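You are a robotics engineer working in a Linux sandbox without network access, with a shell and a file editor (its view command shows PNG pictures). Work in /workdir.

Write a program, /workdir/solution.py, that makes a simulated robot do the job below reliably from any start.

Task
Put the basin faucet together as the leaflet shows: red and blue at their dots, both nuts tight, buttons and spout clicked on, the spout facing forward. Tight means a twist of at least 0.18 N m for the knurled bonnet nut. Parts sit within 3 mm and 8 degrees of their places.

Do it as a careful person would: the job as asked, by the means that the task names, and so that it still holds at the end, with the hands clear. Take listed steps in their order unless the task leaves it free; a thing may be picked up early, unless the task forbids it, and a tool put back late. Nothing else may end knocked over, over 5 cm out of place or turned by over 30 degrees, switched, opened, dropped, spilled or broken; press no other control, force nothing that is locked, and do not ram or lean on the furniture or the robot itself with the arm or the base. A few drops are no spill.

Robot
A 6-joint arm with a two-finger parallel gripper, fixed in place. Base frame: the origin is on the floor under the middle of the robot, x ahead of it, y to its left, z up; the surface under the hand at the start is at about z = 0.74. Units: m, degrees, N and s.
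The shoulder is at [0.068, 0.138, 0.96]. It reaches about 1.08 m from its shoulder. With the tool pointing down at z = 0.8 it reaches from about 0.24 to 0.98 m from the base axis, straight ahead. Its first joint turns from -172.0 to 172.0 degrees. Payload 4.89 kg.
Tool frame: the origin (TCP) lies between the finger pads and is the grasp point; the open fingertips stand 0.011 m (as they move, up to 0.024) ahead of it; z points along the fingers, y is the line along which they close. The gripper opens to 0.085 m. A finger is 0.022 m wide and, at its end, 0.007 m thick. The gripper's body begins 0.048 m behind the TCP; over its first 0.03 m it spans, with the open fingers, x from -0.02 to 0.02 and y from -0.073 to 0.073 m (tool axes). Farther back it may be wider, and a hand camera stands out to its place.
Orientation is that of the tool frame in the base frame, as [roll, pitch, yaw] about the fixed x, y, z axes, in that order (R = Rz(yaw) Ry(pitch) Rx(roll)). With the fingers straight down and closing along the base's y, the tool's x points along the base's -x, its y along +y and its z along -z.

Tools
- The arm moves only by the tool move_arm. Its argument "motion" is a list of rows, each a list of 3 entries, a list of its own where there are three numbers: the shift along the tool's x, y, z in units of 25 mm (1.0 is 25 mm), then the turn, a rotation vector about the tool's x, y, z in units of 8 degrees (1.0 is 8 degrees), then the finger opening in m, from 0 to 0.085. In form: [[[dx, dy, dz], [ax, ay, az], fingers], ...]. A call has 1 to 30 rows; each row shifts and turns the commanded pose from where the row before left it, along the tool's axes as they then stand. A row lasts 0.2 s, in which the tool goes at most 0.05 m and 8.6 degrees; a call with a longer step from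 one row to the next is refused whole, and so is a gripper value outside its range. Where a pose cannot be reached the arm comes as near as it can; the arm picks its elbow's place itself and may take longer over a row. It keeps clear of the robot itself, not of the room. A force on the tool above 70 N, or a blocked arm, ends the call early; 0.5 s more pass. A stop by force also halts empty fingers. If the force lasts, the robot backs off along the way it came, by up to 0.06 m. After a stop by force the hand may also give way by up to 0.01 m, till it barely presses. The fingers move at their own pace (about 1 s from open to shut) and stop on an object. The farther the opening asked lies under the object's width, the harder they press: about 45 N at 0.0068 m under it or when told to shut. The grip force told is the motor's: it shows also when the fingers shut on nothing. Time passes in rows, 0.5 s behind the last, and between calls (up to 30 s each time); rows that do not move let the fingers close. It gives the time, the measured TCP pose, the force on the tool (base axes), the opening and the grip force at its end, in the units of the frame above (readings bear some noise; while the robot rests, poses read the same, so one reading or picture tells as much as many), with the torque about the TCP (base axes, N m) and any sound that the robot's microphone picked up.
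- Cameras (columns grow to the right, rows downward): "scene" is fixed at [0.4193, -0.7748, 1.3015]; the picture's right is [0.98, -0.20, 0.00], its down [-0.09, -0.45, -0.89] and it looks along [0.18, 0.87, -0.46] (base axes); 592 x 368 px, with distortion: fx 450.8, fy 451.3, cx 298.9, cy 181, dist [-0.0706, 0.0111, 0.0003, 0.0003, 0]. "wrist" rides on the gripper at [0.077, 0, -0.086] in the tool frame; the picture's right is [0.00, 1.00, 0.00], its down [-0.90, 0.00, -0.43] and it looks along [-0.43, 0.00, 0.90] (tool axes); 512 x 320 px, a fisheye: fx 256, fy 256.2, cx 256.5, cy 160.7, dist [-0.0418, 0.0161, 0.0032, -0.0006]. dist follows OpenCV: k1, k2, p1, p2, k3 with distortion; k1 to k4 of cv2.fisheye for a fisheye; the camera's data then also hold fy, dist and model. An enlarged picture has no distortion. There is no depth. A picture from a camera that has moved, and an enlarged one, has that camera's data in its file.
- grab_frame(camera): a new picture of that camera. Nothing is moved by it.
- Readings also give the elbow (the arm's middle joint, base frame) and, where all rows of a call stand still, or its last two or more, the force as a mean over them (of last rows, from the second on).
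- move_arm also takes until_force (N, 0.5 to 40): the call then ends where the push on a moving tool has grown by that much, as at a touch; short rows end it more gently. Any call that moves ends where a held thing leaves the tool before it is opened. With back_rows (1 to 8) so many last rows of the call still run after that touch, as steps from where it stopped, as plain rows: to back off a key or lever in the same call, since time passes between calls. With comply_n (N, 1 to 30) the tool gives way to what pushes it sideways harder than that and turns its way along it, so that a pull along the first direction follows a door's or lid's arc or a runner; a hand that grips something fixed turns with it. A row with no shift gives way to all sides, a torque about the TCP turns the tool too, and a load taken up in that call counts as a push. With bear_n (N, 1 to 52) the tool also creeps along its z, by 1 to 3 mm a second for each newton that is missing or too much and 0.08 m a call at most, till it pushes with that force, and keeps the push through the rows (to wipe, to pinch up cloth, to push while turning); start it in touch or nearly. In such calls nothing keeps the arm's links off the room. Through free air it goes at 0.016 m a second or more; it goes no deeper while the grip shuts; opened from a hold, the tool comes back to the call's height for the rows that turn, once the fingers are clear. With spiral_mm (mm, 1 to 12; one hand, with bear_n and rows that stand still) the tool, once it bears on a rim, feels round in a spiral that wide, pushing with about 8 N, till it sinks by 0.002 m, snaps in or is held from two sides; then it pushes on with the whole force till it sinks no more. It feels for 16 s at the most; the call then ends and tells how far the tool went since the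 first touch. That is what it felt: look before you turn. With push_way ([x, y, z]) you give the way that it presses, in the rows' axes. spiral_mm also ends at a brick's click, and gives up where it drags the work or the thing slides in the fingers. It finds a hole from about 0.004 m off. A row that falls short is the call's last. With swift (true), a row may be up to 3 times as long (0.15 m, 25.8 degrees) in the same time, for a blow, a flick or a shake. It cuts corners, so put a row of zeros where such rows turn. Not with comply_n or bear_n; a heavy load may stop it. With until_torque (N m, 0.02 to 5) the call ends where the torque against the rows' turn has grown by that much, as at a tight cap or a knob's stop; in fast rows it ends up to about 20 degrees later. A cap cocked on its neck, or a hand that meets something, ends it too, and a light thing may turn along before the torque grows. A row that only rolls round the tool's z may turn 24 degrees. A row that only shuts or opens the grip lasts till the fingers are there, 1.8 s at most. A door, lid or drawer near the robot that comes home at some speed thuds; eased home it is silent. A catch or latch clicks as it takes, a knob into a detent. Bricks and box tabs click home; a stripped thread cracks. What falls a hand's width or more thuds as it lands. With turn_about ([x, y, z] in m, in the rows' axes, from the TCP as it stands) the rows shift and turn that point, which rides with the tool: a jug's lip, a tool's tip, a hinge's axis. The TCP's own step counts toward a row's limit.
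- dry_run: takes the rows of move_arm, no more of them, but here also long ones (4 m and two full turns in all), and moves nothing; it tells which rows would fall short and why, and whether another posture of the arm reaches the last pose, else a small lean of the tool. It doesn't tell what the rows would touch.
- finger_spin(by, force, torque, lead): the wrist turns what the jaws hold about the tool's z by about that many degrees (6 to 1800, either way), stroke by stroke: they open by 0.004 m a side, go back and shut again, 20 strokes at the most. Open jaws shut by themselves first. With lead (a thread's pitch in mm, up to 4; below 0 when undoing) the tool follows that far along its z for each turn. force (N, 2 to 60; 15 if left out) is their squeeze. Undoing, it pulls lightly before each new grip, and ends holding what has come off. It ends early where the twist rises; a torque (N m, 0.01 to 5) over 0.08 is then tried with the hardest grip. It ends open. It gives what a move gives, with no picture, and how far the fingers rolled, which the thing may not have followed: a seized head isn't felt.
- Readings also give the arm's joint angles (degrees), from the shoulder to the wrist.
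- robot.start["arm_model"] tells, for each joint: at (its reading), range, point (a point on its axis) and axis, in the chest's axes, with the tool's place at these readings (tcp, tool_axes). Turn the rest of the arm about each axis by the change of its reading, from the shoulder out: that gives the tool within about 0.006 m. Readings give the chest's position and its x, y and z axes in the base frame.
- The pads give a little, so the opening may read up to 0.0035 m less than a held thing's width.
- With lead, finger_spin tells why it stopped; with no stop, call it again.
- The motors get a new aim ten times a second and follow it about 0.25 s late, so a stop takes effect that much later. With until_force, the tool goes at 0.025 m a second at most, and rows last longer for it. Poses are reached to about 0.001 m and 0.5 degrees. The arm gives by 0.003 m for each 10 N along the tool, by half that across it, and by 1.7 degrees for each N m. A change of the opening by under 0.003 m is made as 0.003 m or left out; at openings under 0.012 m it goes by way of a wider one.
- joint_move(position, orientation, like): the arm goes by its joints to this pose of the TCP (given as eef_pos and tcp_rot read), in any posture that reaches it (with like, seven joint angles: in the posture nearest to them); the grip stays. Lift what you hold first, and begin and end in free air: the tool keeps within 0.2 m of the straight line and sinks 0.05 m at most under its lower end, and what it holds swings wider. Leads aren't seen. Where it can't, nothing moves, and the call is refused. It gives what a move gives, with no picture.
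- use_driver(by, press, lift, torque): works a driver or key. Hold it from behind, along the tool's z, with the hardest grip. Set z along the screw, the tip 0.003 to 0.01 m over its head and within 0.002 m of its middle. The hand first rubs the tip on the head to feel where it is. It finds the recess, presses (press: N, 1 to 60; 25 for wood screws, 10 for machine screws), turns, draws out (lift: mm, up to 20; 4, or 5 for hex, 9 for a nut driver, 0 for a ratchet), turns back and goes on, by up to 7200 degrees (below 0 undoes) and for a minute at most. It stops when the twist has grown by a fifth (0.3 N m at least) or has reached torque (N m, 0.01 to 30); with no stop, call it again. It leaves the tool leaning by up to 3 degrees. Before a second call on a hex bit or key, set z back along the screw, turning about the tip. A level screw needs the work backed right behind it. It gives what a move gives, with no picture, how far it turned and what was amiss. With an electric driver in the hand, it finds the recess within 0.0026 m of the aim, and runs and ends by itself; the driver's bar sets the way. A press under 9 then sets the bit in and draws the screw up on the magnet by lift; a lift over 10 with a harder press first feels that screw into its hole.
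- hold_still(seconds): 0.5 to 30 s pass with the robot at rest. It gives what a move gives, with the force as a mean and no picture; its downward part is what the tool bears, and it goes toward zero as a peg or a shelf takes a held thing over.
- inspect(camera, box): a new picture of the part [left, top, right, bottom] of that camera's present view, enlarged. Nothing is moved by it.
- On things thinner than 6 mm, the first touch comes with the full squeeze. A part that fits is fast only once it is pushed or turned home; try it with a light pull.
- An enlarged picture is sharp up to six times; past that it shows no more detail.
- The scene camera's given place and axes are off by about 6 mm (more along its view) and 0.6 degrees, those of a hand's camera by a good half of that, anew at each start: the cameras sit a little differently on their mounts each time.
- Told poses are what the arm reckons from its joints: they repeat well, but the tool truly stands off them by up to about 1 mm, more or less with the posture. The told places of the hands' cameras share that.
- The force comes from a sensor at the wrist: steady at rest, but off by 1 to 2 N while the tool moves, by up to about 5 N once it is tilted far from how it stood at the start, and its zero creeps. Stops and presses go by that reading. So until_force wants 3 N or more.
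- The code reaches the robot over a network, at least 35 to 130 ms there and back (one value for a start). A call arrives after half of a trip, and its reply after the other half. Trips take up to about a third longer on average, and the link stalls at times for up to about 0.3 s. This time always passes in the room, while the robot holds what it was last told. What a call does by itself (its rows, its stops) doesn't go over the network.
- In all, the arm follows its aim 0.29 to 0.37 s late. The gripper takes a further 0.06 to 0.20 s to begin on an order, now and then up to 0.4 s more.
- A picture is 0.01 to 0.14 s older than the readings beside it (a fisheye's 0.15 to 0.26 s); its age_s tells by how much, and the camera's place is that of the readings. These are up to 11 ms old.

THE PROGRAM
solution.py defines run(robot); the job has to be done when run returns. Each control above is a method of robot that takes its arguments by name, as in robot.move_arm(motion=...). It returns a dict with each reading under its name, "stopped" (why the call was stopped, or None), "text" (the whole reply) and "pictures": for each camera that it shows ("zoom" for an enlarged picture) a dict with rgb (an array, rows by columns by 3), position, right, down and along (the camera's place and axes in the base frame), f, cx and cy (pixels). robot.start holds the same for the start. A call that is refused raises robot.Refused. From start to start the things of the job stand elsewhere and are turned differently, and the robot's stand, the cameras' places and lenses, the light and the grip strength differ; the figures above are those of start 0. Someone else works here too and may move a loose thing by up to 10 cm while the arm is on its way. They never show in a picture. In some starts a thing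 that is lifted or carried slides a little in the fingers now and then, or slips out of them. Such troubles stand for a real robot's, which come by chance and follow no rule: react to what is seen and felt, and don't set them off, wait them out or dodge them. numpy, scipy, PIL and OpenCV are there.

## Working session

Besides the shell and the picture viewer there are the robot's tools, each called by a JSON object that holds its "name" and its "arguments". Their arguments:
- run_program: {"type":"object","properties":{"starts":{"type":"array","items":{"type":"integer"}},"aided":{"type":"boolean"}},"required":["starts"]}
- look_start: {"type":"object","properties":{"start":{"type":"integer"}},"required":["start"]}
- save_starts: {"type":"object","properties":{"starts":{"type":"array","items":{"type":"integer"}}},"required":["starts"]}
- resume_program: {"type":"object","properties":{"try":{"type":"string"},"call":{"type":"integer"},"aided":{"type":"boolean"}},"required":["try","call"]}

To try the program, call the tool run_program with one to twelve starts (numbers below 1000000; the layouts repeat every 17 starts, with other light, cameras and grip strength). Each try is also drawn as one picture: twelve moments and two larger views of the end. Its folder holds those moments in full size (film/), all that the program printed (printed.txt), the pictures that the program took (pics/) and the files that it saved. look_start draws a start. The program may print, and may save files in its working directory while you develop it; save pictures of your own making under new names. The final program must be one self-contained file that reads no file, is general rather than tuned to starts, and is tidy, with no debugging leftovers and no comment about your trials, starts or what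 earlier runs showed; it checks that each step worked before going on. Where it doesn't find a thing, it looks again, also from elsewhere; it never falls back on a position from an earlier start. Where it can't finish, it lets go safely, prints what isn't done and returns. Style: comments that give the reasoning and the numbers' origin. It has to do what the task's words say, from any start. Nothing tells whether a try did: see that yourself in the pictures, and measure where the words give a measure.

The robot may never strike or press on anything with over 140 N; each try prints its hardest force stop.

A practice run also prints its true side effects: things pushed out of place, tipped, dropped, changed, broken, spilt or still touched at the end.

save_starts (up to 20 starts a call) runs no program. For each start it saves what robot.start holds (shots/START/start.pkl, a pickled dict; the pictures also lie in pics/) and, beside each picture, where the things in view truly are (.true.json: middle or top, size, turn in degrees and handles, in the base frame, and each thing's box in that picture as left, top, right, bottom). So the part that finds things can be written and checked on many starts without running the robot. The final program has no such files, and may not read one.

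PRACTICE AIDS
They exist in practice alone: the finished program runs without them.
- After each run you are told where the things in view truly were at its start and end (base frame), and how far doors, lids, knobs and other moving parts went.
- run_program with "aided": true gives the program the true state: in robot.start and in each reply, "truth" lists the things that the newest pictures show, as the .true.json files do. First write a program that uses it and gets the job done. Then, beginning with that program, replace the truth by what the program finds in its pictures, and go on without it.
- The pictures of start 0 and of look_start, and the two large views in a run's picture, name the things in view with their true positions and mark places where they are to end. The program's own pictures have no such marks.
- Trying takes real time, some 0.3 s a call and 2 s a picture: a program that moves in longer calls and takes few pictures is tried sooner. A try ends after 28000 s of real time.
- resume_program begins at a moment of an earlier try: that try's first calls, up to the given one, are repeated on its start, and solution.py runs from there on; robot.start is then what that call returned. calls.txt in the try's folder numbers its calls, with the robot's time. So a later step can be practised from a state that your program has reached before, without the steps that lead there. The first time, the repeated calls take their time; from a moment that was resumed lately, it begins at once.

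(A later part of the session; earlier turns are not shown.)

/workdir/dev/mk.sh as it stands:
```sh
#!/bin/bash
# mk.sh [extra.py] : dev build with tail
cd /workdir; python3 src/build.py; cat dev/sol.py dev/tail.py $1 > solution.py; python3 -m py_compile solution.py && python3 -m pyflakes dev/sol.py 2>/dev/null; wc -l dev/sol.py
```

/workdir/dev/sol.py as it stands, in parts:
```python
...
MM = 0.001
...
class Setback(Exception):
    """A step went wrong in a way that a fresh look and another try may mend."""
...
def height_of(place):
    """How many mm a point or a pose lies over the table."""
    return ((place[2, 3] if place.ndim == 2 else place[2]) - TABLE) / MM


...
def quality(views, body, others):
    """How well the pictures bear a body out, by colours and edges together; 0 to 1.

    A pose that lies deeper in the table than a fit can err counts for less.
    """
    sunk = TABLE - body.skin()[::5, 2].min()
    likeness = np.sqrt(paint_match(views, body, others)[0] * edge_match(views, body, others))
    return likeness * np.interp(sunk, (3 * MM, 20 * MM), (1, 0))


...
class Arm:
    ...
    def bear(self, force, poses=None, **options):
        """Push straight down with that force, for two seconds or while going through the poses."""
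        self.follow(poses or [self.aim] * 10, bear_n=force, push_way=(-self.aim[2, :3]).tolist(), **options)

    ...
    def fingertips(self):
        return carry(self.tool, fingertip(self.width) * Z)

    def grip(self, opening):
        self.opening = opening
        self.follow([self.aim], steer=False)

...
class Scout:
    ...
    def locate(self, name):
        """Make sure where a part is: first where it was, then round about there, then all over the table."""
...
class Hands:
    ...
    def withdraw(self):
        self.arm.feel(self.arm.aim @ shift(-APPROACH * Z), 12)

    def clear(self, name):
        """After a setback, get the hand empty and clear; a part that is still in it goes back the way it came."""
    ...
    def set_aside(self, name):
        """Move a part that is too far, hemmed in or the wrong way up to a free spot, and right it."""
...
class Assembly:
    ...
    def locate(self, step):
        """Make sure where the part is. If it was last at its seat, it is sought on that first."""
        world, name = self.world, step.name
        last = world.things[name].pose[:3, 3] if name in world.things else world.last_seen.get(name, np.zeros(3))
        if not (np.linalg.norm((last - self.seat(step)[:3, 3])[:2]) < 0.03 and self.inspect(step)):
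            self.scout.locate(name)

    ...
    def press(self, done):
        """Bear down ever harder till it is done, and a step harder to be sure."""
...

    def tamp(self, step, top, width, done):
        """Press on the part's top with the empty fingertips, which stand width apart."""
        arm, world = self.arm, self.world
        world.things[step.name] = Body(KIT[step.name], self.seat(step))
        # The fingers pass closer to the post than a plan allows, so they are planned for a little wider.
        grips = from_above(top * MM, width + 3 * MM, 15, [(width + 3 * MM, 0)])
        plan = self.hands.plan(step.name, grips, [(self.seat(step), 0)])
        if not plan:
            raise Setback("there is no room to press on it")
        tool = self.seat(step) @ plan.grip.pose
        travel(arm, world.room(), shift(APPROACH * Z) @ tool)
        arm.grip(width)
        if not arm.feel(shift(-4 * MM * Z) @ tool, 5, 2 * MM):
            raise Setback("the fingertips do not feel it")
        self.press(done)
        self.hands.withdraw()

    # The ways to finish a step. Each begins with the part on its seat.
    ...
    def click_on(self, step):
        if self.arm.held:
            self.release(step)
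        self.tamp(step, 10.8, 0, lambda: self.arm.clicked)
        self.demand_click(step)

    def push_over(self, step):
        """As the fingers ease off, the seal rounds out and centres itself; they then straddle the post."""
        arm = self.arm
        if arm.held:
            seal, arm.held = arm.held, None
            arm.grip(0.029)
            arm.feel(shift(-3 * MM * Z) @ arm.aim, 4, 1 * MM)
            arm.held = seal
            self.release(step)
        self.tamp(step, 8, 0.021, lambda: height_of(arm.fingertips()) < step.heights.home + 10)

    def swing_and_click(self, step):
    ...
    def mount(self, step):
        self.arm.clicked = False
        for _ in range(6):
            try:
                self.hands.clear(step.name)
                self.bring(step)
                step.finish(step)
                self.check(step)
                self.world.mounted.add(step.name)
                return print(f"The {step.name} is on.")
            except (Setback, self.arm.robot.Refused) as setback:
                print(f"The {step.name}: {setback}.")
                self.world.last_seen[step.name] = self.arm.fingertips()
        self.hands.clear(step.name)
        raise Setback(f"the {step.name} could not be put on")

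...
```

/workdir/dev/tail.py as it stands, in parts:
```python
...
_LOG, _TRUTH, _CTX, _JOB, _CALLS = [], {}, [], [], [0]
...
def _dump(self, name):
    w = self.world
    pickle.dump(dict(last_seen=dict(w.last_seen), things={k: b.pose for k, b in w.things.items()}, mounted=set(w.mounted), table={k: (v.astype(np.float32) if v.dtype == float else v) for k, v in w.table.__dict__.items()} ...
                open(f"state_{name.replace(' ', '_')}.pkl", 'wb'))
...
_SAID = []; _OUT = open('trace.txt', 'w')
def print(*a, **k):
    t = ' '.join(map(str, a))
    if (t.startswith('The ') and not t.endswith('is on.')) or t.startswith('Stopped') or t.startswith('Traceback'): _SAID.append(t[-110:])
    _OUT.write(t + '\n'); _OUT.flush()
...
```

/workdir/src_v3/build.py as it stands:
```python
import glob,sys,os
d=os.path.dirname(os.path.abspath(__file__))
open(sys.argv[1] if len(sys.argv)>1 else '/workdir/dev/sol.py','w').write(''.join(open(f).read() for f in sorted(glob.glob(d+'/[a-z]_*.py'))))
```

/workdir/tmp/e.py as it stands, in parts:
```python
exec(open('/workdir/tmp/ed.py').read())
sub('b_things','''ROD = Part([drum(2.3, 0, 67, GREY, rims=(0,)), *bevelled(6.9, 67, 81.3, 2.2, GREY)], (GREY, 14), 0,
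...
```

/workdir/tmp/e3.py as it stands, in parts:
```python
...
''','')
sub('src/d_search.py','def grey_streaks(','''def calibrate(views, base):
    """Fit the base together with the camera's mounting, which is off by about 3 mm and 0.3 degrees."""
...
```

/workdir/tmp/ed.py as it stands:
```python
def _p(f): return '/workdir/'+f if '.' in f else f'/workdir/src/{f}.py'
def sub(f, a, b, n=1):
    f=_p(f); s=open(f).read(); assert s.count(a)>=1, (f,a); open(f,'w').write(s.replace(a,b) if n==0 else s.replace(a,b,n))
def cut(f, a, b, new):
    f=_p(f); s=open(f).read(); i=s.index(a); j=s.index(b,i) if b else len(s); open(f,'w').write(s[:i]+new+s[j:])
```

```bash
cd /workdir; cat > tmp/e1.py <<'EOF'
exec(open('/workdir/tmp/ed.py').read())
sub('i_job','''    def tamp(self, step, top, width, done):
        """Press on the part's top with the empty fingertips, which stand width apart."""''','''    def touch_top(self, step, top, width):
        """Bring the empty fingertips, which stand width apart, down on the part's top."""''')
sub('i_job','''            raise Setback("the fingertips do not feel it")
        self.press(done)
        self.hands.withdraw()
''','''            raise Setback("the fingertips do not feel it")
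''')
sub('i_job','''        self.tamp(step, 10.8, 0, lambda: self.arm.clicked)
''','''        self.touch_top(step, 10.8, 0)
        self.press(lambda: self.arm.clicked)
        self.hands.withdraw()
''')
sub('i_job','''        self.tamp(step, 8, 0.021, lambda: height_of(arm.fingertips()) < step.heights.home + 10)
''','''        self.touch_top(step, 8, 0.021)
        arm.bear(15)
        # A millimetre off centre, it hangs on the post's bevel however hard it is pressed.
        if height_of(arm.fingertips()) > 64:
            arm.bear(15, spiral_mm=2)
            self.hands.withdraw()
            self.touch_top(step, 8, 0.021)
        self.press(lambda: height_of(arm.fingertips()) < step.heights.home + 10)
        self.hands.withdraw()
''')
sub('i_job','''        for _ in range(6):
            try:''','''        for _ in range(8):
            try:''')
EOF
python3 tmp/e1.py; dev/mk.sh
```

```text
1993 dev/sol.py
```

{"name": "run_program", "arguments": {"starts": [207,208,213,214,215,216,217,218], "aided": true}}

```text
start 207: the program ran to its end; ended at 1631 s after 676 calls; force stops 0; side effects: none; picture: runs/042_start207/film.png
truly, at the start (base frame, m): red valve cartridge middle [0.745, 0.754, 0.77], turned -76.0 degrees; chrome valve cover middle [0.156, 0.887, 0.76], turned -6.0 degrees; cross handle middle [-0.045, 0.652, 0.748], turned 48.0 degrees; blue valve cartridge middle [0.075, 0.678, 0.77], turned -164.0 degrees; chrome valve cover middle [0.77, 0.561, 0.76], turned 124.0 degrees; cross handle middle [0.613, 0.856, 0.748], turned -131.0 degrees; black spout seal middle [0.301, 0.546, 0.744], turned 60.0 degrees; drain lift rod middle [0.343, 0.863, 0.793], turned -20.0 degrees; knurled bonnet nut middle [0.154, 0.496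, 0.748], turned 156.0 degrees; red index button middle [0.183, 0.668, 0.746], turned 133.0 degrees; knurled bonnet nut middle [0.625, 0.493, 0.748], turned 72.0 degrees; blue index button middle [0.678, 0.657, 0.746], turned -66.0 degrees; faucet spout middle [0.465, 0.803, 0.779], turned -98.0 degrees; spout rest middle [0.422, 0.834, 0.768], turned -20.0 degrees
truly, at the end (base frame, m): chrome valve cover middle [0.349, 0.681, 0.79], turned -40.0 degrees; cross handle middle [0.548, 0.665, 0.821], turned -5.0 degrees; chrome valve cover middle [0.548, 0.665, 0.79], turned 149.0 degrees; cross handle middle [0.348, 0.682, 0.821], turned -96.0 degrees; black spout seal middle [0.448, 0.668, 0.779], turned 55.0 degrees; drain lift rod middle [0.45, 0.7, 0.813], turned -35.0 degrees; red index button middle [0.348, 0.682, 0.835], turned 130.0 degrees; blue index button middle [0.548, 0.665, 0.835], turned -40.0 degrees; faucet spout middle [0.443, 0.619, 0.835], turned -5.0 degrees; spout rest middle [0.422, 0.834, 0.768], turned -20.0 degrees
The hot button: the fingers did not close on it.
END mounted 13 t 1631.0 calls 676 pics 164 cpu 222

start 208: the program ran to its end; ended at 1755 s after 705 calls; force stops 0; side effects: none; picture: runs/042_start208/film.png
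truly, at the start (base frame, m): red valve cartridge middle [0.496, 0.501, 0.77], turned 60.0 degrees; chrome valve cover middle [0.181, 0.815, 0.76], turned 171.0 degrees; cross handle middle [0.293, 0.869, 0.748], turned -156.0 degrees; blue valve cartridge middle [0.358, 0.574, 0.77], turned -76.0 degrees; chrome valve cover middle [0.852, 0.625, 0.76], turned 35.0 degrees; cross handle middle [0.941, 0.414, 0.748], turned -77.0 degrees; black spout seal middle [0.643, 0.461, 0.744], turned 43.0 degrees; drain lift rod middle [0.525, 0.687, 0.793], turned -15.0 degrees; knurled bonnet nut middle [0.343, 0.488, 0.748], turned -1.0 degrees; red index button middle [0.46, 0.768, 0.746], turned -146.0 degrees; knurled bonnet nut middle [0.858, 0.45, 0.748], turned 89.0 degrees; blue index button middle [0.815, 0.5, 0.746], turned -84.0 degrees; faucet spout middle [0.601, 0.749, 0.76], turned 45.0 degrees
truly, at the end (base frame, m): chrome valve cover middle [0.495, 0.597, 0.79], turned 127.0 degrees; cross handle middle [0.495, 0.596, 0.821], turned 166.0 degrees; chrome valve cover middle [0.69, 0.547, 0.79], turned 51.0 degrees; cross handle middle [0.689, 0.547, 0.821], turned -104.0 degrees; black spout seal middle [0.591, 0.565, 0.779], turned 37.0 degrees; drain lift rod middle [0.598, 0.597, 0.813], turned -44.0 degrees; red index button middle [0.495, 0.596, 0.835], turned -160.0 degrees; blue index button middle [0.689, 0.547, 0.835], turned -67.0 degrees; faucet spout middle [0.579, 0.519, 0.835], turned -14.0 degrees; spout rest middle [0.606, 0.665, 0.768], turned -15.0 degrees

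END mounted 13 t 1754.7 calls 705 pics 174 cpu 303

start 213: the program ran to its end; ended at 1627 s after 656 calls; force stops 0; side effects: none; picture: runs/042_start213/film.png
truly, at the start (base frame, m): red valve cartridge middle [0.284, 0.563, 0.77], turned -164.0 degrees; chrome valve cover middle [-0.06, 0.652, 0.76], turned -138.0 degrees; cross handle middle [-0.037, 0.897, 0.748], turned 157.0 degrees; blue valve cartridge middle [0.08, 0.625, 0.77], turned 141.0 degrees; chrome valve cover middle [0.638, 0.775, 0.76], turned 37.0 degrees; cross handle middle [0.528, 0.574, 0.748], turned 142.0 degrees; black spout seal middle [0.059, 0.735, 0.744], turned -149.0 degrees; drain lift rod middle [0.05, 0.803, 0.793], turned 7.0 degrees; knurled bonnet nut middle [-0.045, 0.543, 0.748], turned 24.0 degrees; red index button middle [0.119, 0.723, 0.746], turned 32.0 degrees; knurled bonnet nut middle [0.594, 0.672, 0.748], turned -96.0 degrees; blue index button middle [0.536, 0.794, 0.746], turned 100.0 degrees; faucet spout middle [0.232, 0.804, 0.759], turned -20.0 degrees; spout rest middle [0.134, 0.813, 0.768], turned 7.0 degrees
truly, at the end (base frame, m): chrome valve cover middle [0.366, 0.691, 0.79], turned -161.0 degrees; cross handle middle [0.167, 0.666, 0.821], turned 97.0 degrees; chrome valve cover middle [0.167, 0.665, 0.79], turned 74.0 degrees; cross handle middle [0.366, 0.69, 0.821], turned -173.0 degrees; black spout seal middle [0.267, 0.673, 0.779], turned -168.0 degrees; drain lift rod middle [0.262, 0.704, 0.813], turned -23.0 degrees; red index button middle [0.167, 0.666, 0.835], turned 39.0 degrees; blue index button middle [0.366, 0.69, 0.835], turned 107.0 degrees; faucet spout middle [0.273, 0.624, 0.835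], turned 7.0 degrees; spout rest middle [0.133, 0.813, 0.768], turned 7.0 degrees

END mounted 13 t 1627.3 calls 656 pics 156 cpu 265

start 214: the program ran to its end; ended at 1498 s after 596 calls; force stops 0; side effects: none; picture: runs/042_start214/film.png
truly, at the start (base frame, m): red valve cartridge middle [0.272, 0.477, 0.77], turned 15.0 degrees; chrome valve cover middle [-0.237, 0.678, 0.76], turned -47.0 degrees; cross handle middle [0.022, 0.417, 0.748], turned 27.0 degrees; blue valve cartridge middle [0.311, 0.58, 0.77], turned 58.0 degrees; chrome valve cover middle [0.613, 0.834, 0.76], turned 9.0 degrees; cross handle middle [0.311, 0.725, 0.748], turned -83.0 degrees; black spout seal middle [0.406, 0.495, 0.744], turned -82.0 degrees; drain lift rod middle [0.006, 0.773, 0.793], turned 15.0 degrees; knurled bonnet nut middle [-0.141, 0.582, 0.748], turned -18.0 degrees; red index button middle [0.014, 0.589, 0.746], turned -3.0 degrees; knurled bonnet nut middle [0.598, 0.6, 0.748], turned 82.0 degrees; blue index button middle [0.45, 0.552, 0.746], turned -12.0 degrees; faucet spout middle [0.099, 0.717, 0.753], turned 98.0 degrees
truly, at the end (base frame, m): chrome valve cover middle [0.127, 0.603, 0.79], turned -66.0 degrees; cross handle middle [0.323, 0.642, 0.821], turned 12.0 degrees; chrome valve cover middle [0.323, 0.642, 0.79], turned -10.0 degrees; cross handle middle [0.126, 0.602, 0.821], turned -79.0 degrees; black spout seal middle [0.226, 0.617, 0.779], turned -40.0 degrees; drain lift rod middle [0.22, 0.649, 0.813], turned -48.0 degrees; red index button middle [0.127, 0.603, 0.835], turned -21.0 degrees; blue index button middle [0.323, 0.642, 0.835], turned 0.0 degrees; faucet spout middle [0.235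, 0.569, 0.835], turned 10.0 degrees; spout rest middle [0.088, 0.794, 0.768], turned 15.0 degrees; leaflet middle [0.256, 0.995, 0.873], turned 13.0 degrees

END mounted 13 t 1498.0 calls 596 pics 142 cpu 253

start 215: the program ran to its end; ended at 1743 s after 699 calls; force stops 0; side effects: none; picture: runs/042_start215/film.png
truly, at the start (base frame, m): red valve cartridge middle [0.609, 0.511, 0.77], turned 6.0 degrees; chrome valve cover middle [-0.078, 0.658, 0.76], turned 100.0 degrees; cross handle middle [-0.147, 0.559, 0.748], turned 92.0 degrees; blue valve cartridge middle [0.04, 0.677, 0.77], turned 106.0 degrees; chrome valve cover middle [0.756, 0.693, 0.76], turned 6.0 degrees; cross handle middle [0.607, 0.712, 0.748], turned 70.0 degrees; black spout seal middle [0.459, 0.855, 0.744], turned 80.0 degrees; drain lift rod middle [0.084, 0.846, 0.793], turned -3.0 degrees; knurled bonnet nut middle [0.121, 0.611, 0.748], turned 59.0 degrees; red index button middle [0.088, 0.767, 0.746], turned 1.0 degrees; knurled bonnet nut middle [0.546, 0.578, 0.748], turned 132.0 degrees; faucet spout middle [0.062, 0.936, 0.753], turned -109.0 degrees
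truly, at the end (base frame, m): chrome valve cover middle [0.441, 0.693, 0.79], turned 72.0 degrees; cross handle middle [0.441, 0.694, 0.821], turned 93.0 degrees; chrome valve cover middle [0.241, 0.685, 0.79], turned 38.0 degrees; cross handle middle [0.241, 0.686, 0.821], turned 93.0 degrees; black spout seal middle [0.342, 0.684, 0.779], turned 80.0 degrees; drain lift rod middle [0.34, 0.716, 0.813], turned -29.0 degrees; red index button middle [0.241, 0.686, 0.835], turned -23.0 degrees; blue index button middle [0.441, 0.694, 0.835], turned -145.0 degrees; faucet spout middle [0.343, 0.635, 0.835], turned 2.0 degrees; spout rest middle [0.169, 0.842, 0.768], turned -2.0 degrees
The cold cartridge: it slipped out of the fingers.; The cold handle: it is no longer where it was seen.
END mounted 13 t 1743.1 calls 699 pics 170 cpu 271

start 216: the program ran to its end; ended at 1571 s after 645 calls; force stops 0; side effects: none; picture: runs/042_start216/film.png
truly, at the start (base frame, m): red valve cartridge middle [0.53, 0.654, 0.77], turned -174.0 degrees; chrome valve cover middle [0.048, 0.485, 0.76], turned -62.0 degrees; cross handle middle [0.072, 0.617, 0.748], turned 165.0 degrees; blue valve cartridge middle [0.193, 0.549, 0.77], turned -105.0 degrees; chrome valve cover middle [0.63, 0.69, 0.76], turned -134.0 degrees; cross handle middle [0.723, 0.679, 0.748], turned -143.0 degrees; black spout seal middle [0.645, 0.388, 0.744], turned -7.0 degrees; drain lift rod middle [0.216, 0.714, 0.793], turned 7.0 degrees; knurled bonnet nut middle [0.188, 0.435, 0.748], turned -150.0 degrees; red index button middle [0.198, 0.491, 0.746], turned 149.0 degrees; knurled bonnet nut middle [0.808, 0.546, 0.748], turned 164.0 degrees; blue index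 button middle [0.643, 0.535, 0.746], turned -4.0 degrees; faucet spout middle [0.262, 0.666, 0.796], turned 30.0 degrees
truly, at the end (base frame, m): chrome valve cover middle [0.33, 0.546, 0.79], turned -100.0 degrees; cross handle middle [0.528, 0.518, 0.821], turned 172.0 degrees; chrome valve cover middle [0.528, 0.518, 0.79], turned -141.0 degrees; cross handle middle [0.33, 0.546, 0.821], turned -97.0 degrees; black spout seal middle [0.428, 0.526, 0.779], turned 15.0 degrees; drain lift rod middle [0.432, 0.558, 0.813], turned -37.0 degrees; red index button middle [0.33, 0.546, 0.835], turned 142.0 degrees; blue index button middle [0.528, 0.518, 0.835], turned -12.0 degrees; faucet spout middle [0.421, 0.478, 0.835], turned -8.0 degrees; spout rest middle [0.301, 0.723, 0.768], turned 6.0 degrees; leaflet middle [0.545, 0.899, 0.873], turned -7.0 degrees

END mounted 13 t 1571.1 calls 645 pics 156 cpu 273

start 217: the program ran to its end; ended at 1723 s after 721 calls; force stops 0; side effects: none; picture: runs/042_start217/film.png
truly, at the start (base frame, m): red valve cartridge middle [0.557, 0.372, 0.77], turned 71.0 degrees; chrome valve cover middle [-0.058, 0.61, 0.76], turned 91.0 degrees; cross handle middle [0.064, 0.765, 0.748], turned -97.0 degrees; blue valve cartridge middle [0.358, 0.405, 0.77], turned 134.0 degrees; chrome valve cover middle [0.835, 0.579, 0.76], turned 167.0 degrees; cross handle middle [0.702, 0.246, 0.748], turned 64.0 degrees; black spout seal middle [0.789, 0.475, 0.744], turned -74.0 degrees; drain lift rod middle [0.243, 0.66, 0.793], turned -4.0 degrees; knurled bonnet nut middle [0.224, 0.361, 0.748], turned -160.0 degrees; red index button middle [0.274, 0.75, 0.746], turned 11.0 degrees; knurled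 bonnet nut middle [0.72, 0.384, 0.748], turned 125.0 degrees; blue index button middle [0.587, 0.643, 0.746], turned 132.0 degrees; faucet spout middle [0.341, 0.678, 0.776], turned 158.0 degrees; spout rest middle [0.327, 0.654, 0.768], turned -4.0 degrees
truly, at the end (base frame, m): chrome valve cover middle [0.502, 0.485, 0.79], turned 38.0 degrees; cross handle middle [0.306, 0.523, 0.821], turned -101.0 degrees; chrome valve cover middle [0.306, 0.524, 0.79], turned -174.0 degrees; cross handle middle [0.502, 0.484, 0.821], turned 79.0 degrees; black spout seal middle [0.403, 0.499, 0.779], turned -56.0 degrees; drain lift rod middle [0.41, 0.532, 0.813], turned -68.0 degrees; red index button middle [0.305, 0.524, 0.835], turned 6.0 degrees; blue index button middle [0.502, 0.484, 0.835], turned 116.0 degrees; faucet spout middle [0.393, 0.451, 0.835], turned -11.0 degrees; spout rest middle [0.327, 0.652, 0.768], turned -5.0 degrees
The cold cover: it slipped out of the fingers.; The hot button: the fingers did not close on it.; The seal: it can't be made out in the fingers.
END mounted 13 t 1722.9 calls 721 pics 177 cpu 247

start 218: the program ran to its end; ended at 1805 s after 727 calls; force stops 0; side effects: none; picture: runs/042_start218/film.png
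truly, at the start (base frame, m): red valve cartridge middle [0.603, 0.422, 0.77], turned -66.0 degrees; chrome valve cover middle [0.566, 0.187, 0.76], turned 59.0 degrees; cross handle middle [0.59, 0.589, 0.748], turned -37.0 degrees; blue valve cartridge middle [0.58, 0.672, 0.77], turned 154.0 degrees; chrome valve cover middle [0.863, -0.025, 0.76], turned 166.0 degrees; cross handle middle [1.054, 0.109, 0.748], turned 79.0 degrees; black spout seal middle [0.823, 0.054, 0.744], turned -26.0 degrees; drain lift rod middle [0.612, 0.514, 0.793], turned -43.0 degrees; knurled bonnet nut middle [0.429, 0.396, 0.748], turned 77.0 degrees; red index button middle [0.393, 0.527, 0.746], turned -29.0 degrees; knurled bonnet nut middle [0.857, 0.286, 0.748], turned -154.0 degrees; blue index button middle [0.817, 0.205, 0.746], turned 114.0 degrees; faucet spout middle [0.72, 0.4, 0.757], turned -96.0 degrees
truly, at the end (base frame, m): chrome valve cover middle [0.723, 0.261, 0.79], turned 83.0 degrees; cross handle middle [0.562, 0.381, 0.821], turned -37.0 degrees; chrome valve cover middle [0.562, 0.381, 0.79], turned -171.0 degrees; cross handle middle [0.723, 0.262, 0.821], turned 143.0 degrees; black spout seal middle [0.639, 0.317, 0.779], turned -3.0 degrees; drain lift rod middle [0.66, 0.343, 0.813], turned -126.0 degrees; red index button middle [0.562, 0.381, 0.835], turned -36.0 degrees; blue index button middle [0.723, 0.262, 0.835], turned 108.0 degrees; faucet spout middle [0.61, 0.277, 0.835], turned -36.0 degrees; spout rest middle [0.673, 0.456, 0.768], turned -43.0 degrees
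The cold cover: it slipped out of the fingers.
END mounted 13 t 1804.9 calls 727 pics 178 cpu 319
```

View /workdir/runs/042_start217/film.png

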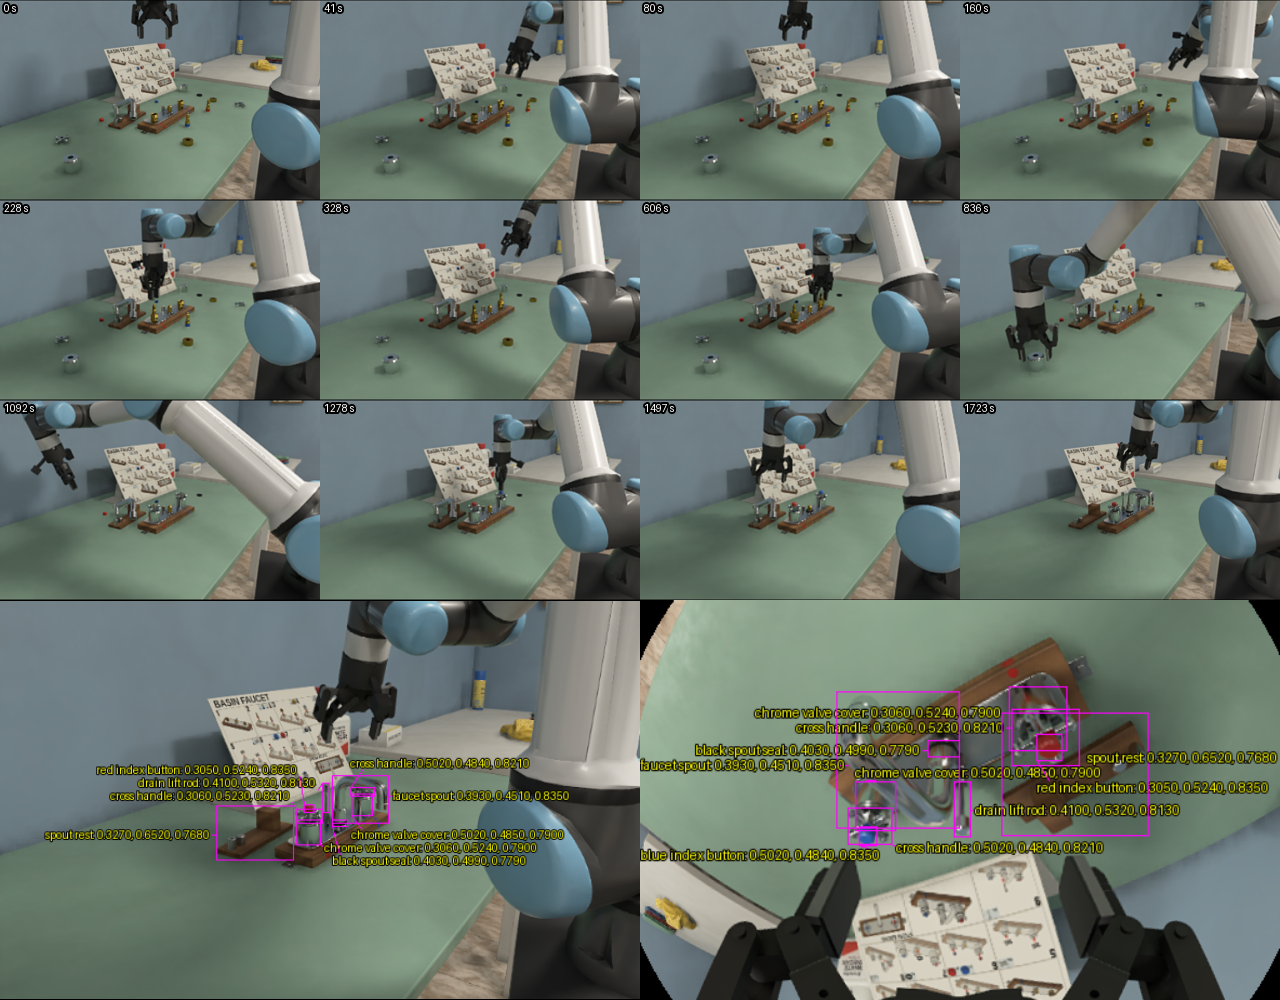

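```bash
cd /workdir; cp -r src src_v4; dev/tr 042_start207 "hot button" "cold button" | cut -c1-170 | head -24; dev/tr 042_start217 "hot button" "cold button" | cut -c1-170 | head -24
```

```text
==== hot button #372 cpu 128
 fit refit (0.797,<button [183.74 667.82 5.4 ] up1.00 yaw0 err[ 0.7 -0.2 -0.6]>)
1010.2 #378 p91 confirm:hot button -> True <button [183.74 667.82 5.4 ] up1.00 yaw0 err[ 0.7 -0.2 -0.6]>
1010.2 #378 p91 plan:hot button -> Plan(0.54 w0.036 work [ 0. 0. 26.12] z[ 0. 0. -1.]) 
 fit close_on (0.933,<button [183.92 668.35 5.4 ] up1.00 yaw0 err[ 0.9 0.4 -0.6]>)
1020.3 #382 p92 feel:7 -> False tip 2.4 F[0.3 0.5 0.3] w0.0364 g0.1 
The hot button: the fingers did not close on it.
1027.3 #386 p92 feel:12 -> False tip 51.7 F[0.2 0.1 0.2] w0.0364 g0.1 
 fit refit (0.0248,<button [183.97 667.78 5.4 ] up1.00 yaw0 err[ 1. -0.2 -0.6]>)
 fit refit (0.0193,<button [183.94 667.65 5.4 ] up1.00 yaw0 err[ 0.9 -0.3 -0.6]>)
 fit refit (0.0194,<button [183.92 667.55 5.4 ] up1.00 yaw0 err[ 0.9 -0.5 -0.6]>)
1056.1 #404 p98 confirm:hot button -> False <button [183.74 667.82 5.4 ] up1.00 yaw0 err[ 0.7 -0.2 -0.6]>
1081.7 #419 p103 search:hot button,0.6,0.2 -> 0.778 <button [248.61 688.63 3.3 ] up-1.00 yaw-0 err[ 0.6 -0.4 -2.7]>
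 fit refit (0.838,<button [249.13 688.83 3.04] up-1.00 yaw-0 err[ 1.1 -0.2 -3. ]>)
 fit refit (0.82,<button [248.72 688.73 3.14] up-1.00 yaw-0 err[ 0.7 -0.3 -2.9]>)
 fit refit (0.788,<button [248.84 688.85 5.4 ] up1.00 yaw-0 err[ 0.8 -0.2 -0.6]>)
 fit refit (0.473,<button [249.64 689.39 9. ] up0.00 yaw-68 err[1.6 0.4 3. ]>)
 fit refit (0.499,<button [248.84 689.06 7.62] up0.11 yaw-73 err[0.8 0.1 1.6]>)
 fit refit (0.65,<button [249.09 689. 5.4 ] up-1.00 yaw-0 err[ 1.1 0. -0.6]>)
 fit refit (0.81,<button [248.75 688.8 3.31] up-1.00 yaw-0 err[ 0.7 -0.2 -2.7]>)
 fit refit (0.804,<button [248.75 688.75 5.32] up1.00 yaw-0 err[ 0.8 -0.3 -0.7]>)
1110.6 #437 p109 confirm:hot button -> True <button [248.75 688.75 5.32] up1.00 yaw-0 err[ 0.8 -0.3 -0.7]>
1110.6 #437 p109 plan:hot button -> Plan(0.66 w0.036 work [ 0. 0. 26.12] z[ 0. 0. -1.]) 
 fit close_on (0.9,<button [248.49 688.92 5.32] up1.00 yaw-0 err[ 0.5 -0.1 -0.7]>)
==== hot button #381 cpu 144
 fit refit (0.885,<button [273.8 750.09 5.4 ] up1.00 yaw-0 err[-0.2 0.1 -0.6]>)
1022.7 #387 p96 confirm:hot button -> True <button [273.8 750.09 5.4 ] up1.00 yaw-0 err[-0.2 0.1 -0.6]>
1022.7 #387 p96 plan:hot button -> Plan(0.53 w0.036 work [ 0. 0. 26.12] z[ 0. 0. -1.]) 
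 fit close_on (0.921,<button [274.06 750. 5.4 ] up1.00 yaw-0 err[ 0.1 -0. -0.6]>)
1033.3 #391 p97 feel:7 -> False tip 3.1 F[-1.1 0.1 0. ] w0.0367 g0.0 
The hot button: the fingers did not close on it.
1040.5 #395 p97 feel:12 -> False tip 52.1 F[-0.8 -0.2 -1. ] w0.0367 g0.1 
 fit refit (0.022,<button [273.56 750.33 5.4 ] up1.00 yaw-0 err[-0.4 0.3 -0.6]>)
 fit refit (0.0167,<button [273.47 750.51 5.4 ] up1.00 yaw-0 err[-0.5 0.5 -0.6]>)
 fit refit (0.0166,<button [273.37 750.55 5.4 ] up1.00 yaw-0 err[-0.6 0.6 -0.6]>)
1068.2 #413 p103 confirm:hot button -> False <button [273.8 750.09 5.4 ] up1.00 yaw-0 err[-0.2 0.1 -0.6]>
1092.0 #428 p108 search:hot button,0.6,0.2 -> 0.782 <button [339.79 779.7 3.03] up-1.00 yaw-0 err[ 0.8 -0.3 -3. ]>
 fit refit (0.881,<button [339.5 780.34 3.72] up-1.00 yaw0 err[ 0.5 0.3 -2.3]>)
 fit refit (0.87,<button [339.49 780.22 3.28] up-1.00 yaw0 err[ 0.5 0.2 -2.7]>)
 fit refit (0.827,<button [339.5 780.16 5.4 ] up1.00 yaw0 err[ 0.5 0.2 -0.6]>)
 fit refit (0.465,<button [338.89 781.37 9. ] up0.00 yaw-150 err[-0.1 1.4 3. ]>)
 fit refit (0.508,<button [339.13 781.08 9.87] up-0.14 yaw-144 err[0.1 1.1 3.9]>)
 fit refit (0.677,<button [339.43 780.22 5.4 ] up-1.00 yaw0 err[ 0.4 0.2 -0.6]>)
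 fit refit (0.855,<button [339.47 780.16 3.31] up-1.00 yaw-0 err[ 0.5 0.2 -2.7]>)
 fit refit (0.847,<button [339.48 780.24 5.4 ] up1.00 yaw0 err[ 0.5 0.2 -0.6]>)
1121.2 #446 p114 confirm:hot button -> True <button [339.48 780.24 5.4 ] up1.00 yaw0 err[ 0.5 0.2 -0.6]>
1121.2 #446 p114 plan:hot button -> Plan(0.55 w0.036 work [ 0. 0. 26.12] z[ 0. 0. -1.]) 
 fit close_on (0.92,<button [339.36 780.08 5.4 ] up1.00 yaw0 err[ 0.4 0.1 -0.6]>)
```

```bash
cd /workdir; cat > tmp/e1.py <<'EOF'
exec(open('/workdir/tmp/ed.py').read())
sub('d_search','np.interp(sunk, (3 * MM, 20 * MM), (1, 0))','np.interp(sunk / body.shape.grain, (1, 10), (1, 0))')
EOF
python3 tmp/e1.py; grep -h -B3 -A1 "slipped out" runs/04*/trace.txt runs/02[2-9]*/trace.txt | cut -c1-200 | grep -E "!!|slipped" | head -30
cat > dev/x_slip.py <<'EOF'
def _HOOK(j):
    arm, w, h = j.arm, j.world, j.hands
    steps = {s.name: s for s in j.steps()}
    lift = h.lift; armed = []
    def slip(plumb):
        lift(plumb)
        if armed:
            armed.pop(); arm.held = None; arm.grip(arm.width + 0.006)
            raise Setback("TEST slip")
    h.lift = slip
    for name in _DROPS:
        armed[:] = [1]
        try:
            if name == 'spout':
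                print(f"==== {name} #{_CALLS[0]}"); _dump(j, name)
                for k in range(4):
                    try: h.clear(name); j.scout.locate(name); h.set_aside(name); j.scout.locate(name); break
                    except Setback as e: print('The spout:', e); w.last_seen[name] = arm.fingertips()
            else: j.mount(steps[name])
        except Setback as e: print('The', name, 'FAILED')
    _SAID[:] = [s[4:].replace(': ', ':')[:34] for s in _SAID if 'TEST' not in s]
_DROPS = ['hot cartridge', 'cold cartridge', 'spout', 'lift rod']
EOF
dev/mk.sh dev/x_slip.py
```

```text
            !! move_arm None stopped in row 10: the held thing left the tool; the commanded pose is now the measured one
The cold cartridge: it slipped out of the fingers.
            !! move_arm None stopped in row 12: the held thing left the tool; the commanded pose is now the measured one
The cold cover: it slipped out of the fingers.
            !! move_arm None stopped in row 4: the held thing left the tool; the commanded pose is now the measured one
The cold cover: it slipped out of the fingers.
            !! move_arm None stopped in row 13: the held thing left the tool; the commanded pose is now the measured one
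The hot cover: it slipped out of the fingers.
1993 dev/sol.py
```

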